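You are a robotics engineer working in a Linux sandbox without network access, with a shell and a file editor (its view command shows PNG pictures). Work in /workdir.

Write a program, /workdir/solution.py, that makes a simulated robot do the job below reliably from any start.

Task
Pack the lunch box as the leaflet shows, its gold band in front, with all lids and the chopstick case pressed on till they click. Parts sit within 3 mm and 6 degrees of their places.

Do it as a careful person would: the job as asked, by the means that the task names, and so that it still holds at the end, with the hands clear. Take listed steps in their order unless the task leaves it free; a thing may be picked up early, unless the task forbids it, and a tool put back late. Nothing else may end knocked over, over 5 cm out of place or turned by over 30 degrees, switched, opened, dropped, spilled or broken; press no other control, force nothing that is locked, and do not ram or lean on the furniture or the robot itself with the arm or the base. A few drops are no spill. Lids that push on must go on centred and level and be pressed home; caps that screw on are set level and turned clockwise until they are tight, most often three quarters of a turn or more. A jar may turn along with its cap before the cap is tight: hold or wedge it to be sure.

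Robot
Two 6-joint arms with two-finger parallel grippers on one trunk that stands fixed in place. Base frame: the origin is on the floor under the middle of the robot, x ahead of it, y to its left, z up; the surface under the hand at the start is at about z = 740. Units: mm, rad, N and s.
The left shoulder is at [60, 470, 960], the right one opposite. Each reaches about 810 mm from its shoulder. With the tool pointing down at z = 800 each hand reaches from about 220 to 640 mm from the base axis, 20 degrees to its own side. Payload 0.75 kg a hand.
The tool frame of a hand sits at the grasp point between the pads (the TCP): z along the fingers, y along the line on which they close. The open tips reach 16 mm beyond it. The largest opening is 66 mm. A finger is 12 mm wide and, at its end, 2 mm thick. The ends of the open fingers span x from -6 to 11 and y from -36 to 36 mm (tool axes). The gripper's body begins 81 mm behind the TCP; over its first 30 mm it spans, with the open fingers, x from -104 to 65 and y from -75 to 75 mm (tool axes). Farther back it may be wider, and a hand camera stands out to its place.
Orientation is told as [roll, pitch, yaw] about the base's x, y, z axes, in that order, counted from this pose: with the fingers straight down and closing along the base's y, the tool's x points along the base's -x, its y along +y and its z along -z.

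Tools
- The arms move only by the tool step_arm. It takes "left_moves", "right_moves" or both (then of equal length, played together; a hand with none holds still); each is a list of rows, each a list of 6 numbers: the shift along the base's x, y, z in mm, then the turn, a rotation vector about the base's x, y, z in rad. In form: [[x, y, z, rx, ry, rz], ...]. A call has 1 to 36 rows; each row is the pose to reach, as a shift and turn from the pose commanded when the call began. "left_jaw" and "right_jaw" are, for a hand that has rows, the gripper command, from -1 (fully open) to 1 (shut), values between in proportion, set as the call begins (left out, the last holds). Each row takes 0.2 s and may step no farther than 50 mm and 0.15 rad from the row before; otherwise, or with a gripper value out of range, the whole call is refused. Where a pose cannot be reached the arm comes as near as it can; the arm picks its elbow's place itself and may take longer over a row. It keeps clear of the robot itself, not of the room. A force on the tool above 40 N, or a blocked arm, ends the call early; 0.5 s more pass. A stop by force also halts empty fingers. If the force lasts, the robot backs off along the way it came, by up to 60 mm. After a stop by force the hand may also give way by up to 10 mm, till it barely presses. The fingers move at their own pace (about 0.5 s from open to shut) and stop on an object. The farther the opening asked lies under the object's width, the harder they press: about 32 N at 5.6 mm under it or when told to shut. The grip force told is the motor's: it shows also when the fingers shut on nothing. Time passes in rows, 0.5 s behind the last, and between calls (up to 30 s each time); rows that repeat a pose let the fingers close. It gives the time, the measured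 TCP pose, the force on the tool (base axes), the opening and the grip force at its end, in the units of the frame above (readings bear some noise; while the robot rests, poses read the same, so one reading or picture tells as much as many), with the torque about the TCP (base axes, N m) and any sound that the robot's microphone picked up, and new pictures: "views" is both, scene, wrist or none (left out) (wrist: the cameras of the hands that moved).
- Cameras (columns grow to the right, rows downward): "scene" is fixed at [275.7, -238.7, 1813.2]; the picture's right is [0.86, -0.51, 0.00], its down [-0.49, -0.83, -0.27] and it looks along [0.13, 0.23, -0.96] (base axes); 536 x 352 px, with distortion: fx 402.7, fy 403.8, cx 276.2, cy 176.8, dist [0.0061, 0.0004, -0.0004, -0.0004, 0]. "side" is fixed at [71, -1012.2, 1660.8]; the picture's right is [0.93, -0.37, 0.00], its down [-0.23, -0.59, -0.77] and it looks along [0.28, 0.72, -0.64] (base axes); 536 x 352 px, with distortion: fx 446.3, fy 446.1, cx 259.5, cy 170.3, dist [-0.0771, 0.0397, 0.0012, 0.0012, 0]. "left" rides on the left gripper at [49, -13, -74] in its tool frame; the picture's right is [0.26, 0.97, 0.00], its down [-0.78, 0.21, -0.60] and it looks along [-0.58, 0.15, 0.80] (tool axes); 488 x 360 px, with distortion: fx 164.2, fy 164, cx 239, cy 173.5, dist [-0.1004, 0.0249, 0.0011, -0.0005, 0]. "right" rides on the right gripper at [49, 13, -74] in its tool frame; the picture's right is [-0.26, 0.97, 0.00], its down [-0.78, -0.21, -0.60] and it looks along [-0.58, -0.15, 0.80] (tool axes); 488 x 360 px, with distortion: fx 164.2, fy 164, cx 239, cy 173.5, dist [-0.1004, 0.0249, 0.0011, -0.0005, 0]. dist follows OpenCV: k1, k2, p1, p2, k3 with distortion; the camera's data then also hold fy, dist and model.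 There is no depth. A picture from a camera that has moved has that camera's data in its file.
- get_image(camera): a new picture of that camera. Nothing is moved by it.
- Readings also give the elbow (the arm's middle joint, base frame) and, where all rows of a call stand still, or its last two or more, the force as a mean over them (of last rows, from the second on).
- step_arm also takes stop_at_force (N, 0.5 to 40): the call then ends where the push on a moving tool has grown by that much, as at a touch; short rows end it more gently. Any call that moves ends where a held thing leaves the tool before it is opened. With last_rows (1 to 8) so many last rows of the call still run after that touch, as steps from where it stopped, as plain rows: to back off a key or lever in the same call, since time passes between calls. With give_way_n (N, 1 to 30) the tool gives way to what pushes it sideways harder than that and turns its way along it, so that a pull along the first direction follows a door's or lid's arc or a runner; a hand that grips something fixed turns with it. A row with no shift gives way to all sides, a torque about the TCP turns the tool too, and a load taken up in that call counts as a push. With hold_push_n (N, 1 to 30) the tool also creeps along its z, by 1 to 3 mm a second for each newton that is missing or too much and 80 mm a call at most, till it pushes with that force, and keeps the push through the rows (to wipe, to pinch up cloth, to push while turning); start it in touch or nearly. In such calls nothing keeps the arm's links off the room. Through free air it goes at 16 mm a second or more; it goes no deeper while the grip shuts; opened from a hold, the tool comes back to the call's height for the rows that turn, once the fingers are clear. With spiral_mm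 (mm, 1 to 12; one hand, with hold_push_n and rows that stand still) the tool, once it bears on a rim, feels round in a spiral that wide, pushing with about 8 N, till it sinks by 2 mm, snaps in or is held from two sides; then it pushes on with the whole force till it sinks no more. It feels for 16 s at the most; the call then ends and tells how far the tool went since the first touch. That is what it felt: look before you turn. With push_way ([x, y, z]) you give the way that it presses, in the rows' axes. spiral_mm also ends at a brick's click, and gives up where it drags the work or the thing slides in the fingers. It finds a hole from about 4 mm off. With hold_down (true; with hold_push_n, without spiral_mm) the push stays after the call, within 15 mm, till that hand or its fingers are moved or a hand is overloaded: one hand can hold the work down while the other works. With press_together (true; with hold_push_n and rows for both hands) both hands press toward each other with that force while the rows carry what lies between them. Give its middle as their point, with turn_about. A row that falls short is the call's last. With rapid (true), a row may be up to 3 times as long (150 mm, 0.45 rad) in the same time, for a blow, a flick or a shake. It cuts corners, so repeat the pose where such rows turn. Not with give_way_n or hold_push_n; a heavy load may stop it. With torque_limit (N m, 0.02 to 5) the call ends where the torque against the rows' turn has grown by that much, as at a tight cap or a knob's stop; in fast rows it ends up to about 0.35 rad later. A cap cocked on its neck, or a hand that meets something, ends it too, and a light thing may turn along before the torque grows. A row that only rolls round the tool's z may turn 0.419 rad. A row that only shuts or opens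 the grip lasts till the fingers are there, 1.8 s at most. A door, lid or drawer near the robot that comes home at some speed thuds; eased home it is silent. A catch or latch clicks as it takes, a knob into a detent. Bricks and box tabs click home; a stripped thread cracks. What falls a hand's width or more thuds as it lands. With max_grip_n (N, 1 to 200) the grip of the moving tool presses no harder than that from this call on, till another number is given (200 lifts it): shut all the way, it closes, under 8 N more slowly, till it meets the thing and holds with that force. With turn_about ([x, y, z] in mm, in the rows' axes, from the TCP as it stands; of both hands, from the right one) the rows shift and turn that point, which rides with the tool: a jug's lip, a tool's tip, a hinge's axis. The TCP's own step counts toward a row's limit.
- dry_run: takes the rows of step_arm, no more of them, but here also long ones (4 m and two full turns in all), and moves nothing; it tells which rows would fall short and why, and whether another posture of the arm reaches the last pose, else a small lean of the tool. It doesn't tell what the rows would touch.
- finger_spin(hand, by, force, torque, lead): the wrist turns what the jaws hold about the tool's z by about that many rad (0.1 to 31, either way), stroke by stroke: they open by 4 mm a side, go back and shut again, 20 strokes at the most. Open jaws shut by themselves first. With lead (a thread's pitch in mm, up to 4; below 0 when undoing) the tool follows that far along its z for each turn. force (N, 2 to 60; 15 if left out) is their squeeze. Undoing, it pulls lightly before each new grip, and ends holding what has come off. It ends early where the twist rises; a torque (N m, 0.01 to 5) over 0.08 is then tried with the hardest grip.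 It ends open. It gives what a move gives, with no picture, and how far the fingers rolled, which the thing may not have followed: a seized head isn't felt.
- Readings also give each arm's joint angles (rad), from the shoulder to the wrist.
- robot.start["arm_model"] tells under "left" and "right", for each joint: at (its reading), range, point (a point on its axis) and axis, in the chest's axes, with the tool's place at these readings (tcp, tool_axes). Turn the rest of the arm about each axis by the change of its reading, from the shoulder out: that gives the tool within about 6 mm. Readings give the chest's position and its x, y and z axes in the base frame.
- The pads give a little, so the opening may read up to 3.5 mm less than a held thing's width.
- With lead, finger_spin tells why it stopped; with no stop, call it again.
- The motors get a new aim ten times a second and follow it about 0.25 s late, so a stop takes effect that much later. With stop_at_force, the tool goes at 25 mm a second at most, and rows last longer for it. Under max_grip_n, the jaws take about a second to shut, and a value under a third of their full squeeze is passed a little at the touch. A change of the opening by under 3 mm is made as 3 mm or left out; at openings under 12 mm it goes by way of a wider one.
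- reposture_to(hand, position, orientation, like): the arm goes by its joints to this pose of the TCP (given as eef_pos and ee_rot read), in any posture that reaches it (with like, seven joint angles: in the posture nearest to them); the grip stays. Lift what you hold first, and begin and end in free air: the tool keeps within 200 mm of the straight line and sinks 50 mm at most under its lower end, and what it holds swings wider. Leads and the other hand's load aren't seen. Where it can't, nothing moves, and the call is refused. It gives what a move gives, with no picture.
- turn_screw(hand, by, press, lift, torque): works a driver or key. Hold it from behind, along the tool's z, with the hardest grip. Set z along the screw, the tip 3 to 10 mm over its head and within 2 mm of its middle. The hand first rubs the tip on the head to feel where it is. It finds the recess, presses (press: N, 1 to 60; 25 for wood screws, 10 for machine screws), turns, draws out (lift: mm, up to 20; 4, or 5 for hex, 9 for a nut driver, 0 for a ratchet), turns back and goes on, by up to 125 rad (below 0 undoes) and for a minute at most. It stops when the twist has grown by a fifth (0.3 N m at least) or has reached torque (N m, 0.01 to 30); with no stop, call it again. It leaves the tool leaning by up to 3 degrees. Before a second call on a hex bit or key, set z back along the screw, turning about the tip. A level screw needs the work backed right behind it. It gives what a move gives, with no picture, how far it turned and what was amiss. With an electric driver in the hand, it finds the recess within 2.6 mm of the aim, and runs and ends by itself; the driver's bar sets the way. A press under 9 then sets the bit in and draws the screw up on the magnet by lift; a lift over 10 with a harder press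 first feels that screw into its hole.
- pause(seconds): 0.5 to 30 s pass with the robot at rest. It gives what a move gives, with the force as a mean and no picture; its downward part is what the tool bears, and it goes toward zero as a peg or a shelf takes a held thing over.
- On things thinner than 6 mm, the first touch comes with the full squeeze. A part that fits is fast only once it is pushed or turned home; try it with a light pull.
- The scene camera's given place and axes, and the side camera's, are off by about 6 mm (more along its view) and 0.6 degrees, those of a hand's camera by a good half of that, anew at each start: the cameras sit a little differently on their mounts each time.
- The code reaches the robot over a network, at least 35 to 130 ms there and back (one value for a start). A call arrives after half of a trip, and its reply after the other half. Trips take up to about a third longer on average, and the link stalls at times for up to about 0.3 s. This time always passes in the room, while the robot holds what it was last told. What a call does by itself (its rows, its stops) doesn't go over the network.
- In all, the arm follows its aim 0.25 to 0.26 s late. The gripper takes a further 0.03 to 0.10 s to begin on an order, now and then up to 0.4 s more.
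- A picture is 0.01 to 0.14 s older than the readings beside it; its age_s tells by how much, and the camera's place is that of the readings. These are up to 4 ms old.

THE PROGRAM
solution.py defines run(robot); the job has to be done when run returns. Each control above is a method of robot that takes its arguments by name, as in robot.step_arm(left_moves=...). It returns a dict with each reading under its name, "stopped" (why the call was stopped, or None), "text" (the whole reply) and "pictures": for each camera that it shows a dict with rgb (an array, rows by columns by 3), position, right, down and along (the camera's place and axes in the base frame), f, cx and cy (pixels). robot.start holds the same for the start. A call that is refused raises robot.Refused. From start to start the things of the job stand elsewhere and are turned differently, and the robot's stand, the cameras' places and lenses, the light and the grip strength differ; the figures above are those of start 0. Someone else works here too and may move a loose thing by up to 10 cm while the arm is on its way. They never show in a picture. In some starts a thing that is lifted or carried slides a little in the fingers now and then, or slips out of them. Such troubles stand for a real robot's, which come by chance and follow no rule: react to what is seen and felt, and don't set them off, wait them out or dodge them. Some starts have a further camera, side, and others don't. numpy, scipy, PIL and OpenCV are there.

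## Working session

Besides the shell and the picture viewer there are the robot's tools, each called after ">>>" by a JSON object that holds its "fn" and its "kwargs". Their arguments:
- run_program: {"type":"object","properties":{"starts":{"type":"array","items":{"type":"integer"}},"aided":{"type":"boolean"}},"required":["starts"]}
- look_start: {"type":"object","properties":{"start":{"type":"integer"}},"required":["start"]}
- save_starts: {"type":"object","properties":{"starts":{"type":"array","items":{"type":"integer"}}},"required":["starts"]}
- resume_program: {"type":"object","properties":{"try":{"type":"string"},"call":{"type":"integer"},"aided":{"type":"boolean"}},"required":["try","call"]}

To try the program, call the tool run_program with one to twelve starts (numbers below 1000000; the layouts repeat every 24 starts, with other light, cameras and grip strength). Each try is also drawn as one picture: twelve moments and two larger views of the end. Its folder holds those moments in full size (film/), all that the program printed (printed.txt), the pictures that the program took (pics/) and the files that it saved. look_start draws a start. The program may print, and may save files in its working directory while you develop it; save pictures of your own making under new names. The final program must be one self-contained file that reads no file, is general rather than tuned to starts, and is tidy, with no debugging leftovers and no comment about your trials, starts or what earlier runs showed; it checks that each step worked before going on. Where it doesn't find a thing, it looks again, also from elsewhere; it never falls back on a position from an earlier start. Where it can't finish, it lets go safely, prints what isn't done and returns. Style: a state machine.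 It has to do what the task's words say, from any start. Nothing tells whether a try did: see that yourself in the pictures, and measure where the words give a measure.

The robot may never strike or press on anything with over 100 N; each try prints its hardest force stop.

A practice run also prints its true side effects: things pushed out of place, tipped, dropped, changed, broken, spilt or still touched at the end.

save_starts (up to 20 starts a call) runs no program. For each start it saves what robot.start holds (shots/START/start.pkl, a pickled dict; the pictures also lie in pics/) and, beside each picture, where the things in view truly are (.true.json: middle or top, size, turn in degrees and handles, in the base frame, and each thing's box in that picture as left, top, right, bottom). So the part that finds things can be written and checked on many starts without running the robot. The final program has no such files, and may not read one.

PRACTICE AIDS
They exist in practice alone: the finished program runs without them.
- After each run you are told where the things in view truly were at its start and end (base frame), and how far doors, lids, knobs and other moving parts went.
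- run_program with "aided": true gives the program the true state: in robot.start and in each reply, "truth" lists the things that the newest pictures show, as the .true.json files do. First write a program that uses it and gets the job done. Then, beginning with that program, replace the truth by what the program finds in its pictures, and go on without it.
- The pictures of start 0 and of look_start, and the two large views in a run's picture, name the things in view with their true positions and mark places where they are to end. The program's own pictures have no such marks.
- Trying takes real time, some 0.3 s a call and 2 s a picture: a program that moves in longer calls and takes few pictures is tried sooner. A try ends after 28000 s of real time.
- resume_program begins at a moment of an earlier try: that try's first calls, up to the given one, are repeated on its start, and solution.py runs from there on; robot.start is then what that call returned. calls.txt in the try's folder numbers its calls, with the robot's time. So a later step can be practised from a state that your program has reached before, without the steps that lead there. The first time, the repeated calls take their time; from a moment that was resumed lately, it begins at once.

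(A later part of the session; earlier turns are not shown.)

```bash
cd /workdir; awk -F'[][ ]' '$2>=926 && $2<=1000' runs/051_start218/dbg.txt | grep -v "fits\|  short\|box right" | cut -c1-130 | head -60;  awk -F'[][ ]' '$2>=1036 && $2<=1068' runs/051_start220/dbg.txt | grep -v "fits\|  short\|box right" | cut -c1-130 | head -30
```

```text
[926 1503s]   sink 3.0 [-0.4 -0.9 -3.7] [0.5, 0.2, 2.8] 46.2
[927 1504s]   sink 4.5 [-0.1 -0.7 -5.2] [0.1, -1.4, 4.0] 46.2
[928 1505s]   sink 6.0 [ 0.4  0.3 -6.2] [1.1, 0.5, 3.6] 46.2
[929 1506s]   sink 7.5 [ 0.7  0.3 -6.9] [1.2, 1.3, 3.2] 46.2
[930 1507s]   sink 9.0 [ 0.9  0.4 -7.4] [1.6, 1.1, 6.3] 46.2
[931 1508s]   sink 10.5 [ 0.9  0.4 -7.5] [0.1, -1.2, 8.2] 46.2
[931 1508s] down [ 0.5  0.5  1.5  0.4 -0.3 -0.3] 8.2
[931 1508s]   nudge [-0.3 -1.3  0. ] 1.5 8.2
[932 1509s]   nudge [-0.3 -1.3  0. ] 1.5 8.8
[933 1510s]   nudge [-0.2 -1.2 -0. ] 1.4 8.1
[934 1511s]   nudge [-0.  -1.1 -0. ] 1.4 8.0
[934 1511s] STATE release cup lid
[935 1512s] KEY heard snap
[938 1517s] STATE press cup lid
[940 1518s] part cup lid right [ 0.4  2.2  0.1 -0. ] 1.0 28
[945 1528s]   nudge [ 1.1  0.  -0.5] 5.8 4.2
[946 1529s]   nudge [1.2 0.2 0.1] 5.6 3.8
[947 1530s]   nudge [ 0.4 -0.9  0.2] 4.5 2.4
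[948 1531s]   nudge [-0.9  0.2  0.4] 4.6 1.0
[949 1532s]   nudge [-0.7  0.6  0. ] 4.4 2.1
[950 1533s]   nudge [ 0.9 -0.4 -0. ] 4.4 2.9
[951 1534s]   nudge [ 1.  -0.4 -0.2] 4.3 3.0
[952 1535s]   sink 1.5 [-2.3 -0.3 -3. ] [-1.0, -2.8, 3.0] 0.0
[953 1536s]   sink 3.0 [-0.5  0.2 -3.7] [0.0, 0.9, 3.8] 0.0
[954 1537s]   sink 4.5 [-0.4  0.2 -3.8] [0.0, -0.2, 6.1] 0.0
[955 1538s]   sink 6.0 [-0.2  0.2 -3.9] [-2.3, -3.0, 10.6] 0.0
[955 1538s] contact [1.  0.2 2.1] 10.6
[956 1539s]   sink 1.5 [0.1 1.  2. ] [1.0, 0.7, 11.6] 0.0
[957 1540s]   sink 3.0 [-0.1  0.8  2. ] [-0.9, -2.9, 12.6] 0.0
[958 1541s]   sink 4.5 [-0.3  0.6  1.9] [-1.5, -2.6, 13.4] 0.0
[959 1542s]   sink 6.0 [-0.3  0.5  1.9] [2.2, 3.1, 17.2] 0.0
[960 1542s]   sink 7.5 [-0.4  0.5  1.8] [2.1, 1.7, 19.5] 0.0
[961 1544s]   sink 9.0 [-0.5  0.5  1.8] [0.0, -3.2, 20.9] 0.0
[962 1544s]   sink 10.0 [-0.6  0.6  1.8] [3.5, 4.5, 24.2] 0.0
[963 1546s]   sink 11.0 [-0.6  0.2  1.9] [-1.5, -2.1, 23.1] 0.0
[964 1546s]   sink 12.0 [-0.7  0.3  1.9] [1.2, 0.0, 23.5] 0.0
[965 1547s]   sink 13.0 [-0.8  0.2  1.8] [3.2, 2.8, 26.0] 0.0
[966 1548s]   sink 14.0 [-1.   0.1  1.8] [0.9, -0.8, 25.6] 0.0
[967 1549s]   sink 15.0 [-1.1  0.1  1.8] [1.9, 0.1, 27.5] 0.0
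[968 1550s]   sink 16.0 [-1.5  0.2  1.7] [2.3, 1.9, 29.7] 0.0
[968 1550s] pressed [-0.5 -0.4  1.7] 29.7
[971 1556s] STATE inspect cup lid
[976 1563s] part cup lid right [-1.6 -0.4  0.2  0. ] 0.97 28
[976 1563s] part cup lid right [-0.5 -0.9  0.1  0. ] 1.0 33
[976 1563s] spots cup lid [-1.7 -1.4] [-0.7 -1.8]
[976 1563s] PLACED cup lid [-1.2 -1.6  0. ] 0.1 True is 2.0 mm and 0 degrees off its place
[976 1563s] STATE next_step cup lid
[976 1563s] STATE approach cup lid
[976 1563s] plan right 3.6 [0. 0. 7.] 5.0 True
[979 1570s] part cup lid right [0.3 0.5 0.2 0. ] 1.0 27
[979 1570s] STATE take cup lid
[982 1572s] part cup lid right [ 0.  -0.3  0.3 -0. ] 1.0 27
[985 1578s]   nudge [ 0.5 -1.  -0. ] 1.1 4.1
[986 1579s]   nudge [ 0.4 -0.7 -0.1] 0.7 4.7
[987 1581s] gripped 46.2 7.2 [-0.7 -0.  -0.7  0.1  0.4  0.1]
[987 1581s] STATE shift cup lid
[987 1581s] STATE ease_in cup lid
[987 1581s]   nudge [ 2.2 -1.4  0. ] 0.0 5.1
[988 1582s]   nudge [ 2.2 -1.3  0. ] -0.0 4.9
[989 1583s]   nudge [ 2.1 -1.1  0.1] -0.0 4.5
[1036 1785s]   sink 6.0 [ 1.9  0.1 -3.7] [1.0, 0.6, 4.2] 46.4
[1037 1786s]   sink 7.5 [ 0.8  0.7 -5.2] [0.6, 0.3, 4.3] 46.4
[1038 1787s]   sink 9.0 [ 0.7  0.8 -7.5] [0.8, 0.3, 4.2] 46.4
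[1039 1788s]   sink 10.5 [ 0.7  1.  -8. ] [1.9, -0.2, 6.0] 46.4
[1040 1789s]   sink 12.0 [ 0.9  1.  -8.3] [-1.1, -1.6, 9.2] 46.4
[1040 1789s] down [ 0.1  0.1  0.7 -0.   0.1 -0.3] 9.2
[1040 1789s]   nudge [-0.1 -1.  -0. ] 0.7 9.2
[1041 1790s]   nudge [-0.2 -1.3 -0. ] 0.6 7.8
[1042 1791s]   nudge [-0.2 -1.2 -0. ] 0.3 6.8
[1043 1792s]   nudge [ 0.3 -0.4 -0. ] 0.3 3.8
[1043 1792s] STATE release cup lid
[1044 1794s] KEY heard snap
[1047 1800s] STATE press cup lid
[1049 1801s] part cup lid right [-0.2  0.9  0.1 -0. ] 1.0 30
[1054 1811s]   nudge [ 0.  -0.5  0.3] 6.0 3.9
[1055 1812s]   sink 1.5 [-0.1  0.2 -1.8] [0.2, 1.0, 3.6] 0.0
[1056 1813s]   sink 3.0 [-0.4 -0.2 -2.7] [0.2, 0.4, 3.2] 0.0
[1057 1814s]   sink 4.5 [-0.2 -0.1 -3.8] [0.3, 1.2, 3.9] 0.0
[1058 1815s]   sink 6.0 [-0.2  0.  -4.4] [-1.7, -3.0, 8.3] 0.0
[1058 1815s] contact [-0.5 -0.4  1.6] 8.3
[1059 1816s]   sink 1.5 [-0.2  0.2  1.4] [1.8, 2.5, 11.6] 0.0
[1060 1817s]   sink 3.0 [-0.1  0.2  1.5] [0.1, -1.1, 11.8] 0.0
[1061 1818s]   sink 4.5 [-0.1  0.3  1.5] [0.5, -0.8, 11.7] 0.0
[1062 1819s]   sink 6.0 [-0.3  0.3  1.3] [-3.4, -5.6, 11.6] 0.0
[1063 1820s]   sink 7.5 [-0.3  0.4  1.3] [-1.7, -0.8, 13.8] 0.0
[1064 1821s]   sink 9.0 [-0.2  0.6  1.2] [-1.2, -2.8, 16.2] 0.0
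[1065 1822s]   sink 10.5 [-0.1  0.6  1.1] [0.9, 2.1, 17.6] 0.0
[1066 1823s]   sink 12.0 [-0.1  0.6  1.1] [-3.7, -5.1, 18.3] 0.0
[1067 1824s]   sink 13.5 [0.  0.7 1.1] [0.0, -0.1, 21.5] 0.0
[1068 1825s]   sink 14.5 [0.2 0.8 1. ] [1.4, 3.1, 23.1] 0.0
```

```bash
cd /workdir; ls; ls src tmp | head -100; wc -l src/*.py; cat tmp/rs.sh; cat tmp/dev_solution.py
```

```text
__pycache__
core.py
dev.py
final.py
harness.py
kin.py
pics
runs
shots
solution.py
src
start0
tmp
src:
a_base.py
b_arm.py
build.sh
c_view.py
d_box.py
e_parts.py
f_scene.py
final.sh
g_plan.py
h_fallen.py
i_job.py

tmp:
a.png
acc.py
addfall.py
b.png
b1.py
b2.py
b3.py
b4.py
bx.pkl
bx.py
c.png
c1.py
c8.npy
cal
case.pkl
chick.py
core_old.py
cs.pkl
cs1.py
cs2.py
cv.pkl
cv1.py
cv2_.py
cv3.py
cv4.py
d.png
d2.py
dev_solution.py
dims.py
dn.py
dn2.py
dn3.py
e1.pkl
e1.py
e2.pkl
e2.py
e22.py
e22b.py
e23.py
e24.py
e25.py
e26.py
e27.py
e3.py
e30.py
e31.py
e32.py
e33.py
e34.py
e3b.py
e3c.py
e4.py
e40.py
e5.py
e6.py
e7.py
e_008_start33_left.png
e_008_start33_right.png
e_008_start9_left.png
e_008_start9_right.png
ed.py
f5.py
falls
final_035.py
fing.py
fitleaf.py
fl.py
fl2.py
fl3.py
fm.py
fm2.py
geo.py
hd.py
hd2.py
ho.py
ins.pkl
ins.py
ins2.py
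ins3.py
j1.py
j2.py
jl.py
k1.py
leaf.py
lid1.py
lid2.py
   115 src/a_base.py
   259 src/b_arm.py
   290 src/c_view.py
   192 src/d_box.py
   235 src/e_parts.py
   192 src/f_scene.py
   233 src/g_plan.py
   262 src/h_fallen.py
   906 src/i_job.py
  2684 total
#!/bin/sh
# rs.sh RUN CALL [python expr for f]
cat > /workdir/solution.py <<P
import sys; sys.path.insert(0,'/workdir')
import core, harness
run=harness.resumed('$1',$2${3:+,$3})
P
import sys; sys.path.insert(0,'/workdir')
import core, harness
run=harness.wrap(core.run)
```

```bash
cd /workdir; grep -n "def " src/i_job.py src/b_arm.py
```

```text
src/i_job.py:6:def is_bare(view, spot):
src/i_job.py:13:def shows_whole_box(view, box):
src/i_job.py:18:def flaw_of(part, off, slack):
src/i_job.py:36:    def __init__(self, robot):
src/i_job.py:46:    def run(self):
src/i_job.py:62:    def start(self):
src/i_job.py:67:    def goal(self):
src/i_job.py:72:    def held_point(self):
src/i_job.py:76:    def flaw(self, part, slack):
src/i_job.py:81:    def use(self, arm):
src/i_job.py:89:    def above(self, tool, grip=None, room=10.0):
src/i_job.py:97:    def nearest_first(self, point):
src/i_job.py:101:    def holding(self):
src/i_job.py:105:    def close_on(self, plan, pose, force):
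src/i_job.py:115:    def let_go(self, width):
src/i_job.py:124:    def drag(self, grip, path):
src/i_job.py:138:    def touch(self, arm, spots, clear):
src/i_job.py:167:    def look_over(self, arm, point, height=300.0, roll=0.0, back=30.0):
src/i_job.py:172:    def look_close(self, arm, part):
src/i_job.py:178:    def look_across(self, arm):
src/i_job.py:185:    def look_round(self, point, scale):
src/i_job.py:195:    def see_box(self, view, spread=4.0, least=0.65):
src/i_job.py:204:    def see_part(self, part, view, spread=4.0, least=0.6):
src/i_job.py:216:    def see_start(self, view, spread, least=0.6):
src/i_job.py:223:    def see_contents(self, parts, views):
src/i_job.py:235:    def see_neighbours(self, view):
src/i_job.py:248:    def see_held(self, view):
src/i_job.py:266:    def see_goal(self, view, spread):
src/i_job.py:276:    def find_box(self):
src/i_job.py:299:    def find_part(self, part):
src/i_job.py:315:    def find_fallen(self, part):
src/i_job.py:340:    def survey(self):
src/i_job.py:357:    def level_tray(self):
src/i_job.py:362:    def shift_tray(self):
src/i_job.py:380:    def choose_station(self):
src/i_job.py:386:    def clear_way(self):
src/i_job.py:393:    def fetch_box(self):
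src/i_job.py:419:    def level_box(self):
src/i_job.py:433:    def next_step(self):
src/i_job.py:441:    def review(self):
src/i_job.py:452:    def choose_transfer(self):
src/i_job.py:461:    def adopt(self, plan, final):
src/i_job.py:476:    def is_all_but_there(self):
src/i_job.py:483:    def approach(self):
src/i_job.py:513:    def search_part(self):
src/i_job.py:520:    def take(self):
src/i_job.py:555:    def shift(self):
src/i_job.py:565:    def vantage(self):
src/i_job.py:574:    def carry(self):
src/i_job.py:601:    def search_goal(self):
src/i_job.py:615:    def put_back(self):
src/i_job.py:627:    def try_again(self):
src/i_job.py:637:    def ease_over(self, tries=6):
src/i_job.py:644:    def short_of_goal(self):
src/i_job.py:648:    def slot_in(self):
src/i_job.py:653:        def held(end, rise, inset, height):
src/i_job.py:679:    def set_down(self):
src/i_job.py:683:    def ease_in(self):
src/i_job.py:693:    def set_on(self):
src/i_job.py:712:    def release(self):
src/i_job.py:718:    def note_click(self):
src/i_job.py:726:    def press(self):
src/i_job.py:751:    def inspect(self):
src/i_job.py:771:    def search_fallen(self):
src/i_job.py:784:    def rescue(self, pose):
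src/i_job.py:796:    def pick_up(self):
src/i_job.py:825:    def hand_over(self):
src/i_job.py:849:    def meet(self, give, take):
src/i_job.py:867:    def recover(self):
src/i_job.py:890:    def finish(self):
src/i_job.py:905:def run(robot):
src/b_arm.py:17:def forward(shoulder, q):
src/b_arm.py:24:def backward(shoulder, pose):
src/b_arm.py:40:    def __init__(self, robot, side):
src/b_arm.py:57:    def read(self, reply):
src/b_arm.py:66:    def pose(self):
src/b_arm.py:69:    def pose_at(self, q):
src/b_arm.py:73:    def joints(self, pose):
src/b_arm.py:77:    def margin(self, pose, twist=1.5):
src/b_arm.py:85:    def jacobian(self, q, point):
src/b_arm.py:87:        def at(angles):
src/b_arm.py:91:    def lag(self, q, way):
src/b_arm.py:99:    def send(self, commands, **options):
src/b_arm.py:121:    def restart(self):
src/b_arm.py:131:    def follow(self, goals):
src/b_arm.py:145:    def line(self, start, end, pace):
src/b_arm.py:157:    def move(self, *poses, pace=30.0):
src/b_arm.py:163:    def swing(self, pose):
src/b_arm.py:169:    def reach(self, pose, point):
src/b_arm.py:175:    def settle(self, pose, point=TIP, within=0.8, tries=4):
src/b_arm.py:188:    def wrist_step(self, point, shift, axes=np.eye(3)):
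src/b_arm.py:193:    def nudge(self, pose, point, within=0.6, tries=6, lever=30.0, axes=np.eye(3)):
src/b_arm.py:208:    def rock_down(self, depth, point, spot, sway):
src/b_arm.py:217:    def sink(self, depth, force, step=1.5, steady=None, way=-UP):
src/b_arm.py:240:    def level(self, point, gap):
src/b_arm.py:248:    def grip(self, width, force=200.0, rows=3):
src/b_arm.py:254:    def look(self):
```

```bash
cd /workdir; sed -n 95,165p src/i_job.py; echo ......; sed -n 635,770p src/i_job.py
```

```text
        return raised(tool, self.scene.top([self.part]) + room - lowest)

    def nearest_first(self, point):
        """The arms, with an empty hand before a full one and otherwise the nearer first."""
        return sorted(self.arms, key=lambda arm: (arm.shut, length(point - arm.shoulder)))

    def holding(self):
        """Whether the part that has been taken is still between the fingers."""
        return self.taken and self.plan.holds

    def close_on(self, plan, pose, force):
        """Shut a plan's hand on the part that has this pose, and note where the pads have it; tells whether they do."""
        arm, closing = plan.arm, plan.grip[1][:, 1]
        arm.grip(0, force, rows=9)
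        say('gripped', arm.width, arm.reply[arm.side + '_grip_force'], difference(arm.pose, compose(pose, plan.grip)) * [1, 1, 1, 100, 100, 100]) #dbg
        off = apply(inverse(pose), apply(arm.pose, PAD)) - apply(plan.grip, PAD)
        plan.grip = plan.grip[0] + off - (off @ closing) * closing, plan.grip[1]
        arm.clicked = False
        return plan.holds

    def let_go(self, width):
        """Open the fingers to this width, and draw the hand straight up."""
        arm = self.arm
        tool, self.taken = arm.pose, False
        arm.grip(width, rows=4)
        arm.move(raised(tool, 22), pace=7)
        arm.move(self.above(tool, room=25.0), pace=20)
        arm.grip(OPEN)

    def drag(self, grip, path):
        """Pinch a wall from above, slide its owner through these poses and let go; tells whether there was a wall."""
        arm, tools = self.arm, [compose(pose, grip) for pose in path]
        arm.settle(raised(tools[0], 30), within=2.0)
        arm.move(tools[0], pace=10)
        arm.grip(0, rows=5)
        held = arm.width > 0.7
        say('wall', arm.width) #dbg
        if held:
            arm.move(*tools[1:], pace=14)
            arm.move(nudged(tools[-1], np.clip(difference(tools[-1], arm.pose), -8, 8) * [1, 1, 0, 0, 0, 1]), pace=5)
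        self.let_go(18)
        return held

    def touch(self, arm, spots, clear):
        """Correct the heights read by touching one of these spots that a look shows clear; tells whether one was."""
        self.use(arm)
        for spot in sorted(spots, key=lambda point: length(point - arm.shoulder)):
            toward = arm.shoulder - spot
            turns = [hand_turn(np.arctan2(toward[1], toward[0]), lean) for lean in np.arange(0, 0.45, 0.05)]
            poses = ((spot - tool @ TIP, tool) for tool in turns)
            pose = next((pose for pose in poses if arm.margin(raised(pose, 70)) > 3), None)
            if pose is None:
                continue
            travel(arm, raised(pose, 62))
            if not clear(arm.look(), spot):
                say('not clear', spot) #dbg
                continue
            arm.grip(0)
            arm.settle(raised(pose, 50), within=2.0)
            arm.move(raised(pose, 5), pace=7)
            arm.sink(11, 7.0, step=2.0)
            gap = apply(arm.pose, TIP + [[5, 0, 0], [-5, 0, 0]])[:, 2].min() - spot[2]
            say('level', arm.side, round(gap, 2), spot) #dbg
            if abs(gap) < 5:
                arm.level(spot, gap)
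            arm.move(raised(pose, 70))
            arm.grip(OPEN)
            return True
        return False

    # ---- looking
......
        return self.put_back if self.part.kind.round else self.search_goal

    def ease_over(self, tries=6):
        """Bring the held part sideways right over its goal.  A cup or its lid keeps whatever yaw it has."""
        arm, goal = self.arm, self.goal
        if self.part.kind in (CUP, CUP_LID):
            goal = goal[0], compose(arm.pose, inverse(self.plan.grip))[1]
        arm.nudge(compose(goal, self.plan.grip), self.held_point, tries=tries)

    def short_of_goal(self):
        """How far the held part still is above its goal."""
        return apply(self.arm.pose, self.held_point)[2] - self.goal[0][2]

    def slot_in(self):
        """Dip one end of a divider into the box and lead it to the wall; then level it and rock it between the ribs."""
        part, plan, arm, goal = self.part, self.plan, self.arm, self.goal
        size, grip = part.kind.size[0], plan.grip

        def held(end, rise, inset, height):
            corner, tilt = np.array([end * size / 2, 0, 0]), rot_y(end * rise / size)
            return compose(compose(goal, (corner - tilt @ corner + [-end * inset, 0, height], tilt)), grip)
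        nearer = np.sign(apply(inverse(goal), arm.shoulder)[0])
        end = max((nearer, -nearer), key=lambda end: min(arm.margin(held(end, 20, 4, 45)), 5))
        corner = apply(inverse(grip), [end * size / 2, 0, 0])
        arm.move(held(end, 20, 4, 58), pace=10)
        arm.settle(held(end, 20, 4, 58), corner, within=1.0)
        arm.move(held(end, 20, 4, 45), pace=5)
        arm.nudge(held(end, 20, -3.5, 45), corner, within=1.0, tries=3)
        arm.move(held(end, 0, -3.0, 47), pace=4)
        arm.nudge(held(end, 0, -2.0, 47), self.held_point, within=1.0, tries=3, lever=size / 2)
        arm.rock_down(self.short_of_goal() - 29, self.held_point, goal[0], 3 * goal[1][:, 1])
        self.see_held(arm.look())
        if length(difference(plan.grip, grip)[3:]) > 0.05 or not self.holding():
            return self.recover
        if self.short_of_goal() < 36:
            arm.sink(self.short_of_goal() + 3, 8.0, step=4.0)
        say('down', difference(compose(arm.pose, inverse(plan.grip)), self.goal) * [1, 1, 1, 100, 100, 100], arm.push) #dbg
        if self.short_of_goal() > 6:
            return self.try_again
        part.pose = goal
        arm.move(arm.pose)
        self.let_go(14)
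        return self.inspect

    def set_down(self):
        self.arm.move(raised(compose(self.goal, self.plan.grip), 3.5 if self.plan.final else 1.2), pace=7)
        return self.ease_in

    def ease_in(self):
        """Ease the held part sideways into its place, and let go."""
        part, goal = self.part, self.goal
        if self.plan.final:
            self.ease_over()
        say('down', difference(compose(self.arm.pose, inverse(self.plan.grip)), goal) * [1, 1, 1, 100, 100, 100], self.arm.push) #dbg
        self.scene.put(part, flat_pose(*goal[0], yaw_of(compose(self.arm.pose, inverse(self.plan.grip)))))
        self.let_go(part.kind.pinch[0] + (4 if self.scene.is_in_box(part) else 12))
        return self.inspect

    def set_on(self):
        """Lower a lid or the case till it bears on its seat, and press it home where the grip is firm enough."""
        part, plan, arm = self.part, self.plan, self.arm
        arm.move(raised(compose(self.goal, plan.grip), 9 if part.kind is CUP_LID else 11), pace=7)
        self.ease_over()
        steady = self.held_point, self.goal[0]
        arm.sink(self.short_of_goal() + (part.kind is not CUP_LID), 5.0, steady=steady)
        say('down', difference(compose(arm.pose, inverse(plan.grip)), self.goal) * [1, 1, 1, 100, 100, 100], arm.push) #dbg
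        if self.short_of_goal() > (8 if part.kind is CASE else 5) and not arm.clicked:
            return self.try_again
        if part.kind is CUP_LID:
            part.base.pose = self.scene.place_of(part.base)
            self.ease_over(tries=3)
        elif not arm.clicked:
            arm.sink(self.short_of_goal() + 4, MOST_PUSH, steady=steady)
            say('pressed', difference(compose(arm.pose, inverse(plan.grip)), self.goal) * [1, 1, 1, 100, 100, 100], arm.push) #dbg
            arm.move(arm.pose)
        return self.release

    def release(self):
        part = self.part
        part.pose = raised(self.goal, part.kind.proud)
        self.let_go(part.kind.pinch[0] + 4)
        return self.inspect if self.note_click() and part.packed else self.press

    def note_click(self):
        """Tells whether the part in work has just clicked home.  The box's lid and the case are then there for good."""
        part = self.part
        if not self.arm.clicked or not part.kind.snaps or part.clicked:
            return False
        part.pose, part.clicked, part.packed = raised(part.pose, -part.kind.proud), True, not part.kind.round
        return True

    def press(self):
        """Press on the middle of a lid or the case with the shut fingers, till it clicks."""
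        part, arm = self.part, self.arm
        if not self.see_part(part, arm.look(), 2.0, least=0.45):
            return self.search_part
        tool = compose(self.goal, self.plan.grip)[1]
        top = apply(part.pose, (CASE_SEAT if part.kind is BOX_LID else part.kind.size[2]) * UP)
        tool = top - tool @ TIP, tool
        arm.grip(0, rows=4)
        arm.move(raised(tool, 22), pace=15)
        arm.settle(raised(tool, 22))
        arm.move(raised(tool, 6), pace=6)
        arm.nudge(tool, TIP, within=0.8)
        arm.clicked = False
        arm.sink(10, 5.0, steady=(TIP, top))
        say('contact', difference(arm.pose, tool)[:3], arm.push) #dbg
        if arm.pose[0][2] - tool[0][2] < 3 and not arm.clicked:
            arm.sink(part.kind.proud + 6, 18.0 if part.clicked else MOST_PUSH, steady=(TIP, top))
        say('pressed', difference(arm.pose, tool)[:3], arm.push) #dbg
        arm.move(raised(arm.pose, 12), pace=5)
        arm.move(self.above(tool, room=25.0))
        arm.grip(OPEN)
        self.note_click()
        return self.inspect

    def inspect(self):
        """Measure the part where it has been put; it counts as packed only if that is its place."""
        part, scene = self.part, self.scene
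        if part is scene.lid or not self.plan.final:
            seen = self.see_part(part, self.arm.look(), least=0.5)
        elif part.kind is CASE:
            view = self.look_across(self.arm)
            seen = self.see_part(scene.lid, view) and self.see_part(part, view)
        else:
            seen = self.see_contents([part], [self.arm.look(), self.look_across(self.arm)])
        if not seen and not part.packed:
            return self.search_part
        if self.plan.final:
            part.flaw = self.flaw(part, min(1.35 + 0.1 * part.tries, 2.4))
            say('PLACED', part.kind.name, compose(inverse(scene.place_of(part)), part.pose)[0], round(np.degrees(swivel(part.pose, scene.place_of(part))), 1), part.clicked, part.flaw) #dbg
            part.packed = part.flaw is None or part.tries >= 9 or part.packed
        return self.next_step

    # ---- states: a part that has fallen
```

```bash
cd /workdir; sed -n 36,259p src/b_arm.py
```

```text
class Arm:
    """One arm, moved by true poses: it makes up for its encoders' offsets and for its joints' friction."""

    def __init__(self, robot, side):
        self.robot, self.side = robot, side
        self.sign = 1 if side == "left" else -1
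        self.shoulder = np.array([60.0, 470.0 * self.sign, 960.0])
        self.base = self.shoulder, np.eye(3)        # where the shoulder truly is
        self.offset = np.zeros(6)                   # true joint angles less the read ones
        self.way = np.ones(6)                       # the way that each joint last moved
        self.trim = np.zeros((2, 6))                # learnt lag of each joint, going back and going forth
        self.doubt = np.diag([4.0, 0.006, 0.006]) ** 2      # about the shoulder's height and tilts
        self.tint = np.ones(3)                      # its camera's colour cast
        self.shut = self.clicked = False
        self.read(robot.start)
        self.aim = self.q                           # the readings that the joints were last led to
        self.command = forward(self.shoulder, self.q)
        picture = robot.start["pictures"][side]
        self.mount = compose(inverse(self.command), camera_pose(picture))

    def read(self, reply):
        self.reply = reply
        tool = Rotation.from_euler("xyz", reply[self.side + "_ee_rot"]).as_matrix() @ np.diag([-1.0, 1.0, -1.0])
        self.q = backward(self.shoulder, (np.array(reply[self.side + "_eef_pos"], float), tool))
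        self.width = reply[self.side + "_gripper_width"]
        self.push = reply[self.side + "_force"][2]
        self.clicked |= any(sound in str(reply.get("heard")) for sound in ("snap", "click"))

    @property
    def pose(self):
        return self.pose_at(self.q)

    def pose_at(self, q):
        """Where the tool truly is at these readings."""
        return compose(self.base, forward(0.0, q + self.offset))

    def joints(self, pose):
        """The readings at which the tool truly has this pose."""
        return backward(0.0, compose(inverse(self.base), pose)) - self.offset

    def margin(self, pose, twist=1.5):
        """How well a pose lies within reach, the forearm twisted no further, in about mm; below zero it does not."""
        room = MOST_REACH - length(pose[0] - HAND * pose[1][:, 2] - self.base[0])
        q = self.joints(pose)
        body = apply(forward(self.shoulder, q), HAND_BODY)
        trunk = np.maximum(body[:, 0] - TRUNK_FRONT, body[:, 2] - TRUNK_TOP).min()
        return min(room, trunk, 400 * min((q - JOINT_LOW).min(), (JOINT_HIGH - q).min(), twist - abs(q[3])))

    def jacobian(self, q, point):
        """Step of a point that rides with the tool, and the tool's turn, for each radian of each joint."""
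        def at(angles):
            return compose(self.pose_at(angles), (point, np.eye(3)))
        return np.array([difference(at(q + 1e-4 * e), at(q)) for e in np.eye(6)]).T / 1e-4

    def lag(self, q, way):
        """How far the command has to lead joints that move this way."""
        pose = forward(self.shoulder, q)
        radius = length((pose[0] - HAND * pose[1][:, 2] - self.shoulder)[:2])
        back = np.array([-0.003, -radius * 7e-5, -0.011, -0.0015, -0.0025, -0.0025])
        forth = np.array([0.003, -0.003, -0.002, 0.0015, 0.0025, 0.0025])
        return np.where(way > 0, forth + self.trim[1], back + self.trim[0])

    def send(self, commands, **options):
        """Play commanded joint angles, one row each, split up where a row would be too long."""
        poses, last = [], self.command
        for q in commands:
            pose = forward(self.shoulder, q)
            step = difference(pose, last)
            parts = int(max(length(step[:3]) / 48, length(step[3:]) / 0.14)) + 1
            poses += [nudged(last, step * (i + 1) / parts) for i in range(parts)]
            last = pose
        while poses:
            count = len(poses) if len(poses) <= 36 else 18
            batch, poses = poses[:count], poses[count:]
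            rows = [difference(pose, self.command).tolist() for pose in batch]
            self.command = batch[-1]
            reply = self.robot.step_arm(**{self.side + "_moves": rows}, **options)
            self.read(reply)
            if reply["stopped"]:
                self.command, self.aim = forward(self.shoulder, self.q), self.q
                raise Stopped(reply["stopped"])
            if any("out of reach" in key for key in reply):
                self.restart()

    def restart(self):
        """Make the commanded pose known again, where the arm stands."""
        self.way, self.aim = np.ones(6), self.q
        self.command = forward(self.shoulder, self.q + self.lag(self.q, self.way))
        angles = Rotation.from_matrix(self.command[1] @ np.diag([-1.0, 1.0, -1.0])).as_euler("xyz")
        posture = list(self.reply[self.side + "_joint angles"])
        with contextlib.suppress(self.robot.Refused):
            self.read(self.robot.reposture_to(hand=self.side, position=self.command[0].tolist(),
                                              orientation=angles.tolist(), like=posture))

    def follow(self, goals):
        """Lead the joints through these readings, and rest at the last."""
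        command, last = backward(self.shoulder, self.command), self.aim
        commands = []
        for q in goals:
            onward = (q - last) * self.way
            moving = (onward > 0) | (onward < -0.004)
            self.way = np.where(onward < -0.004, -self.way, self.way)
            command = np.where(moving, q + self.lag(q, self.way), command)
            last = np.where(moving, q, last)
            commands.append(command)
        self.aim = last
        self.send(commands + commands[-1:])

    def line(self, start, end, pace):
        """Readings along a straight line, pace mm a row; the wrist's roll goes the way that its joint allows."""
        a, b = self.joints(start), self.joints(end)
        roll = b[5] - a[5]
        step = difference((end[0], end[1] @ rot_z(-roll)), start)
        rows = int(max(length(step[:3]), 280 * length(step[3:]), 200 * abs(roll)) / pace) + 1
        path = []
        for share in np.arange(1, rows + 1) / rows:
            position, tool = nudged(start, step * share)
            path.append(self.joints((position, tool @ rot_z(roll * share))))
        return path

    def move(self, *poses, pace=30.0):
        """Go through these poses on straight lines, and ease into the last."""
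        stops = (self.pose_at(self.aim),) + poses
        path = [self.aim] + [q for a, b in zip(stops, poses) for q in self.line(a, b, pace)]
        self.follow(path[1:-1] + [path[-1] + share * (path[-2] - path[-1]) for share in (0.4, 0.1, 0.0)])

    def swing(self, pose):
        """Go to a pose joint by joint, however far the wrist has to bend for it."""
        start, step = self.aim, self.joints(pose) - self.aim
        rows = int(abs(step).max() / 0.07) + 4
        self.follow([start + step * (1 - np.cos(np.pi * row / rows)) / 2 for row in range(1, rows + 1)])

    def reach(self, pose, point):
        """Go straight to a pose nearby, wherever the fingers point, and make up for falling short."""
        self.move(pose, pace=10)
        self.follow([self.aim + self.joints(pose) - self.q] * 2)
        self.nudge(pose, point, within=0.8, tries=4, axes=pose[1])

    def settle(self, pose, point=TIP, within=0.8, tries=4):
        """Come to a pose with each joint moving as it will on the way down, till a point of the tool is in place."""
        goal = self.joints(pose)
        down = self.joints(raised(pose, -40)) - goal
        for _ in range(tries):
            self.way, self.aim = np.where(abs(down) > 0.004, np.sign(down), 1.0), goal
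            self.send([goal + self.lag(goal, self.way) - share * self.way * SWING
                       for share in (1.0, 0.7, 0.45, 0.3, 0.2, 0.1, 0.0, 0.0)])
            self.trim[(self.way > 0).astype(int), range(6)] += 0.6 * np.clip(goal - self.q, -0.01, 0.01)
            error = apply(self.pose, point) - apply(pose, point)
            if length(error[:2]) < within and abs(error[2]) < 2 * within:
                break

    def wrist_step(self, point, shift, axes=np.eye(3)):
        """The step of the wrist's joints that shifts a point of the tool along x and y and turns it about z."""
        slope = np.kron(np.eye(2), axes.T) @ self.jacobian(self.q, point)
        return np.r_[0, 0, 0, np.linalg.solve(slope[[0, 1, 5], 3:], shift)]

    def nudge(self, pose, point, within=0.6, tries=6, lever=30.0, axes=np.eye(3)):
        """Bring the tool into place across the z of these axes with the wrist alone, whose friction is least.

        What counts is a point of the tool, and what lies as far from it as lever.
        """
        for attempt in range(tries + 1):
            shift = apply(pose, point) - apply(self.pose, point)
            error = np.r_[shift @ axes[:, :2], difference(pose, self.pose)[3:] @ axes[:, 2]]
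            say('  nudge', error * [1, 1, 100], round(apply(self.pose, point)[2] - apply(pose, point)[2], 1), self.push) #dbg
            step = self.wrist_step(point, error, axes)
            self.aim = np.r_[self.aim[:3], (self.q + step)[3:]]
            if max(length(error[:2]), lever * abs(error[2])) < within or attempt == tries:
                break
            self.send([backward(self.shoulder, self.command) + step * min(0.7, 0.015 / abs(step[:5]).max())] * 2)

    def rock_down(self, depth, point, spot, sway):
        """Go down by depth while the wrist sways a point of the tool to and fro over a spot, by this vector."""
        start, step, middle = self.pose_at(self.aim), self.wrist_step(point, np.r_[sway[:2], 0]), 0.0
        for cycle in range(4):
            self.follow([self.joints(raised(start, -depth * (cycle + share) / 4))
                         + step * (middle + np.sin(2 * np.pi * share)) for share in np.arange(1, 9) / 8])
            say('  rock', round((spot - apply(self.pose, point)) @ sway / 3, 1), round(middle * 3, 1), self.push) #dbg
            middle += np.clip(0.7 * (spot - apply(self.pose, point)) @ sway / (sway @ sway), -0.7, 0.7)

    def sink(self, depth, force, step=1.5, steady=None, way=-UP):
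        """Go down this way, by depth at most, till the push has grown by force or something clicks.

        Once the tool is held up, each joint is led on by its share of a straight push, so that nothing is dragged.
        steady is a point of the tool and a spot; the wrist then steers to keep the one over the other.
        """
        start, free, clicked = self.pose_at(self.aim), self.push, self.clicked
        slope = way @ self.jacobian(self.aim, TIP)[:3]
        lead, steer = 0.0, np.zeros(6)
        while self.clicked == clicked and self.push < min(max(free, 1.5) + force, MOST_PUSH) and lead < depth + force:
            sunk = (self.pose[0] - start[0]) @ way
            if sunk > depth - step / 2:
                break
            lead += step if self.push < 20 else 1.0
            sunk = min(lead, sunk + step)
            if steady is not None:
                steer += 0.5 * self.wrist_step(steady[0], (steady[1] - apply(self.pose, steady[0])) * [1, 1, 0])
                steer = steer.clip(-0.02, 0.02)
            push = (lead - sunk) * slope / (slope @ slope)
            self.follow([self.joints((start[0] + sunk * way, start[1])) + push + steer])
            say('  sink', round(lead, 1), self.pose[0] - start[0], self.reply[self.side + '_force'], self.width) #dbg
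            free = min(free, self.push)

    def level(self, point, gap):
        """Raise and tilt the shoulder's model, given that at this point the fingertips truly lie lower by gap."""
        lever = point - self.base[0]
        slope = np.array([1.0, lever[1], -lever[0]])
        gain = self.doubt @ slope / (slope @ self.doubt @ slope + 0.2)
        self.doubt = self.doubt - np.outer(gain, slope @ self.doubt)
        self.base = nudged(self.base, np.r_[0, 0, -gain * gap, 0])

    def grip(self, width, force=200.0, rows=3):
        """Set the opening, or shut with width 0, and wait for the fingers."""
        jaw = float(np.clip(1 - width / 33.0, -1, 1))
        self.shut = width == 0
        self.send([backward(self.shoulder, self.command)] * rows, max_grip_n=force, **{self.side + "_jaw": jaw})

    def look(self):
        """A picture from this hand, at rest."""
        self.read(self.robot.pause(seconds=0.5))
        return View(self.robot.get_image(camera=self.side)["pictures"][self.side], self)
```

```bash
cd /workdir; grep -n "STATE set_on" -A45 runs/051_start218/dbg.txt | sed -n 1,130p | cut -c1-200
```

```text
678:[849 1399s] STATE set_on cup lid
679-[850 1401s]   nudge [ 1.4 -0.5 -0. ] 9.2 3.4
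680-[851 1402s]   nudge [ 1.8 -0.2 -0.2] 8.6 2.8
681-[852 1403s]   nudge [-0.5  0.3  0.1] 7.7 2.4
682-[853 1404s]   sink 1.5 [-1.6 -0.5 -2. ] [0.1, 0.3, 2.4] 46.2
683-[854 1405s]   sink 3.0 [-1.4 -0.6 -4.2] [-1.0, -2.1, 4.1] 46.2
684-[855 1406s]   sink 4.5 [-1.6 -0.7 -5.1] [0.1, -0.4, 2.5] 46.2
685-[856 1407s]   sink 6.0 [-0.8  0.2 -6.4] [1.0, 2.1, 3.5] 46.2
686-[857 1408s]   sink 7.5 [-0.6  0.4 -6.8] [0.5, 1.2, 5.5] 46.2
687-[858 1409s]   sink 9.0 [-1.   0.2 -6.9] [-3.3, -6.0, 7.8] 46.2
688-[858 1409s] down [ 0.3  0.9  2.   0.2 -1.1 -0.3] 7.8
689-[858 1409s]   nudge [ 0.3 -1.5  0. ] 2.0 7.8
690-[859 1410s]   nudge [ 0.3 -1.4  0. ] 1.9 8.2
691-[860 1411s]   nudge [ 0.3 -1.3 -0. ] 1.9 6.0
692-[861 1412s]   nudge [ 0.5 -0.2 -0.1] 1.9 4.1
693-[861 1412s] STATE release cup lid
694-[865 1418s] STATE press cup lid
695-[867 1419s] part cup lid right [ 0.   0.9 -0.  -0. ] 1.0 39
696-[871 1427s]   nudge [ 0.7 -0.4  0.6] 6.2 2.8
697-[872 1428s]   nudge [ 0.9 -0.   0.3] 5.2 3.4
698-[873 1429s]   nudge [ 0.8 -0.   0.1] 4.9 2.4
699-[874 1430s]   nudge [0.8 0.1 0.1] 4.8 2.4
700-[875 1430s]   nudge [-1.4  0.7 -0.7] 4.6 2.4
701-[876 1432s]   nudge [-0.1 -0.1 -0.3] 4.5 2.3
702-[877 1432s]   sink 1.5 [ 0.3 -0.6 -2.2] [0.1, 0.2, 3.2] 0.0
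703-[878 1434s]   sink 3.0 [ 0.1 -0.7 -3.2] [-0.3, 0.1, 2.9] 0.0
704-[879 1434s]   sink 4.5 [ 0.2 -0.5 -4.7] [-0.1, 0.5, 2.7] 0.0
705-[880 1435s]   sink 6.0 [ 0.2 -0.5 -5.4] [0.9, -1.2, 5.0] 0.0
706-[881 1436s]   sink 7.5 [ 0.3 -0.2 -5.6] [0.5, 1.0, 6.8] 0.0
707-[882 1437s]   sink 9.0 [ 0.3 -0.1 -5.7] [-0.3, -2.2, 8.3] 0.0
708-[882 1437s] contact [0.1 0.5 0.3] 8.3
709-[883 1438s]   sink 1.5 [1.2 0.9 3.2] [1.7, 1.9, 10.2] 0.0
710-[884 1439s]   sink 3.0 [0.7 0.4 3.2] [0.6, -1.4, 11.8] 0.0
711-[885 1440s]   sink 4.5 [0.6 0.2 3.1] [-1.6, -2.2, 13.2] 0.0
712-[886 1441s]   sink 6.0 [0.6 0.1 3.1] [1.3, 2.7, 13.8] 0.0
713-[887 1442s]   sink 7.5 [0.6 0.3 2.8] [0.7, 2.4, 16.0] 0.0
714-[888 1443s]   sink 9.0 [0.5 0.5 2.2] [0.8, 0.8, 17.7] 0.0
715-[889 1444s] KEY heard snap
716-[889 1444s]   sink 10.5 [0.7 0.7 1.8] [1.7, 3.4, 21.4] 0.0
717-[889 1444s] pressed [-0.3  0.2 -1.2] 21.4
718-[892 1450s] STATE inspect cup lid
719-[897 1456s] box right [ 0.2 -0.2 -0.2  0.1] 0.93 80 29.2
720-[897 1456s] part cup lid right [-0.7  0.3 -0.1  0. ] 1.0 41
721-[897 1456s] box right [ 0.7 -0.2  0.6 -0. ] 0.97 71 32.0
722-[897 1456s] part cup lid right [ 0.  -0.2 -0.1  0. ] 1.0 38
723-[897 1456s] spots cup lid [-1.1 -0.8] [-1.  -0.7]
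--
745:[923 1499s] STATE set_on cup lid
746-[924 1501s]   nudge [0.3 0.3 0. ] 9.3 2.8
747-[925 1502s]   sink 1.5 [-0.1 -0.5 -1.6] [1.5, 0.5, 3.4] 46.2
748-[926 1503s]   sink 3.0 [-0.4 -0.9 -3.7] [0.5, 0.2, 2.8] 46.2
749-[927 1504s]   sink 4.5 [-0.1 -0.7 -5.2] [0.1, -1.4, 4.0] 46.2
750-[928 1505s]   sink 6.0 [ 0.4  0.3 -6.2] [1.1, 0.5, 3.6] 46.2
751-[929 1506s]   sink 7.5 [ 0.7  0.3 -6.9] [1.2, 1.3, 3.2] 46.2
752-[930 1507s]   sink 9.0 [ 0.9  0.4 -7.4] [1.6, 1.1, 6.3] 46.2
753-[931 1508s]   sink 10.5 [ 0.9  0.4 -7.5] [0.1, -1.2, 8.2] 46.2
754-[931 1508s] down [ 0.5  0.5  1.5  0.4 -0.3 -0.3] 8.2
755-[931 1508s]   nudge [-0.3 -1.3  0. ] 1.5 8.2
756-[932 1509s]   nudge [-0.3 -1.3  0. ] 1.5 8.8
757-[933 1510s]   nudge [-0.2 -1.2 -0. ] 1.4 8.1
758-[934 1511s]   nudge [-0.  -1.1 -0. ] 1.4 8.0
759-[934 1511s] STATE release cup lid
760-[935 1512s] KEY heard snap
761-[938 1517s] STATE press cup lid
762-[940 1518s] part cup lid right [ 0.4  2.2  0.1 -0. ] 1.0 28
763-[945 1528s]   nudge [ 1.1  0.  -0.5] 5.8 4.2
764-[946 1529s]   nudge [1.2 0.2 0.1] 5.6 3.8
765-[947 1530s]   nudge [ 0.4 -0.9  0.2] 4.5 2.4
766-[948 1531s]   nudge [-0.9  0.2  0.4] 4.6 1.0
767-[949 1532s]   nudge [-0.7  0.6  0. ] 4.4 2.1
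768-[950 1533s]   nudge [ 0.9 -0.4 -0. ] 4.4 2.9
769-[951 1534s]   nudge [ 1.  -0.4 -0.2] 4.3 3.0
770-[952 1535s]   sink 1.5 [-2.3 -0.3 -3. ] [-1.0, -2.8, 3.0] 0.0
771-[953 1536s]   sink 3.0 [-0.5  0.2 -3.7] [0.0, 0.9, 3.8] 0.0
772-[954 1537s]   sink 4.5 [-0.4  0.2 -3.8] [0.0, -0.2, 6.1] 0.0
773-[955 1538s]   sink 6.0 [-0.2  0.2 -3.9] [-2.3, -3.0, 10.6] 0.0
774-[955 1538s] contact [1.  0.2 2.1] 10.6
775-[956 1539s]   sink 1.5 [0.1 1.  2. ] [1.0, 0.7, 11.6] 0.0
776-[957 1540s]   sink 3.0 [-0.1  0.8  2. ] [-0.9, -2.9, 12.6] 0.0
777-[958 1541s]   sink 4.5 [-0.3  0.6  1.9] [-1.5, -2.6, 13.4] 0.0
778-[959 1542s]   sink 6.0 [-0.3  0.5  1.9] [2.2, 3.1, 17.2] 0.0
779-[960 1542s]   sink 7.5 [-0.4  0.5  1.8] [2.1, 1.7, 19.5] 0.0
780-[961 1544s]   sink 9.0 [-0.5  0.5  1.8] [0.0, -3.2, 20.9] 0.0
781-[962 1544s]   sink 10.0 [-0.6  0.6  1.8] [3.5, 4.5, 24.2] 0.0
782-[963 1546s]   sink 11.0 [-0.6  0.2  1.9] [-1.5, -2.1, 23.1] 0.0
783-[964 1546s]   sink 12.0 [-0.7  0.3  1.9] [1.2, 0.0, 23.5] 0.0
784-[965 1547s]   sink 13.0 [-0.8  0.2  1.8] [3.2, 2.8, 26.0] 0.0
785-[966 1548s]   sink 14.0 [-1.   0.1  1.8] [0.9, -0.8, 25.6] 0.0
786-[967 1549s]   sink 15.0 [-1.1  0.1  1.8] [1.9, 0.1, 27.5] 0.0
787-[968 1550s]   sink 16.0 [-1.5  0.2  1.7] [2.3, 1.9, 29.7] 0.0
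788-[968 1550s] pressed [-0.5 -0.4  1.7] 29.7
789-[971 1556s] STATE inspect cup lid
790-[976 1563s] box right [-0.4  0.2 -0.  -0. ] 0.85 64 5.9
--
888:[1041 1672s] STATE set_on box lid
889-[1042 1673s]   nudge [ 0.8 -0.1  0.1] 12.0 1.9
890-[1043 1674s]   nudge [ 0.9 -0.   0.1] 11.5 0.9
891-[1044 1675s]   nudge [0.9 0.1 0.1] 11.4 0.7
892-[1045 1676s]   nudge [1.4 0.5 0.1] 10.2 0.6
893-[1046 1677s]   nudge [-0.2 -0.9 -0.2] 10.0 0.8
894-[1047 1678s]   nudge [-1.6  0.4 -0.1] 9.7 1.0
895-[1048 1679s]   nudge [0.2 0.9 0.1] 9.5 -0.9
896-[1049 1680s]   sink 1.5 [-2.  -0.3 -3.2] [1.0, 2.1, -0.1] 27.9
897-[1050 1681s]   sink 3.0 [-1.7  0.1 -3.4] [0.0, 0.7, 1.4] 27.9
898-[1051 1682s]   sink 4.5 [-1.7  0.2 -3.5] [-1.4, -2.1, 2.7] 27.9
899-[1052 1683s]   sink 6.0 [-0.5 -0.5 -5.1] [-1.9, -0.5, 1.3] 27.9
900-[1053 1684s]   sink 7.5 [-1.2 -1.1 -7.1] [-3.0, -4.7, 0.5] 27.9
901-[1054 1685s]   sink 9.0 [-1.1 -1.  -8. ] [-2.9, -3.1, 2.5] 27.9
902-[1055 1686s]   sink 10.5 [-1.  -0.6 -8.4] [1.0, 0.7, 4.2] 27.9
903-[1056 1687s]   sink 12.0 [-0.8 -0.3 -8.8] [2.1, 2.9, 7.3] 27.9
904-[1056 1687s] down [ 0.6  0.4  2.2  0.1 -0.5  0. ] 7.3
905-[1057 1688s]   sink 1.5 [0.1 0.5 3.2] [-0.9, -3.4, 4.7] 27.9
906-[1058 1689s]   sink 3.0 [-0.1  0.2  3. ] [-1.0, -2.7, 6.3] 27.9
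907-[1059 1690s]   sink 4.5 [-0.1  0.2  3. ] [0.0, -0.8, 7.3] 27.9
908-[1060 1691s]   sink 6.0 [-0.1  0.2  2.9] [4.0, 4.7, 11.9] 27.9
909-[1061 1692s]   sink 7.5 [-0.1  0.1  3. ] [-0.1, -1.8, 9.9] 27.9
910-[1062 1693s]   sink 9.0 [-0.1  0.1  2.9] [3.4, 2.5, 12.7] 27.9
911-[1063 1694s]   sink 10.5 [ 0.1 -0.1  2.6] [-2.8, -5.5, 14.6] 27.9
912-[1064 1695s]   sink 12.0 [ 0.1 -0.1  2.6] [1.4, -1.4, 14.8] 27.9
913-[1065 1696s]   sink 13.5 [ 0.1 -0.1  2.5] [3.4, 3.2, 18.0] 27.9
914-[1066 1697s]   sink 15.0 [ 0.1 -0.1  2.5] [-0.7, -3.5, 18.1] 27.9
915-[1067 1698s]   sink 16.5 [ 0.1 -0.2  2.4] [2.7, 1.9, 18.7] 27.9
916-[1068 1699s] KEY heard snap
917-[1068 1699s]   sink 18.0 [ 0.4 -0.1  1.8] [1.4, -0.4, 18.0] 27.9
918-[1068 1699s] pressed [ 0.6 -0.3  0.8  0.   0.4  0. ] 18.0
919-[1069 1700s] STATE release box lid
920-[1073 1706s] STATE inspect box lid
921-[1075 1707s] part box lid right [-0.6 -1.4  0.5 -0.5] 0.96 69
922-[1075 1707s] PLACED box lid [0. 0. 0.] 180.0 True None
923-[1075 1707s] STATE next_step box lid
```

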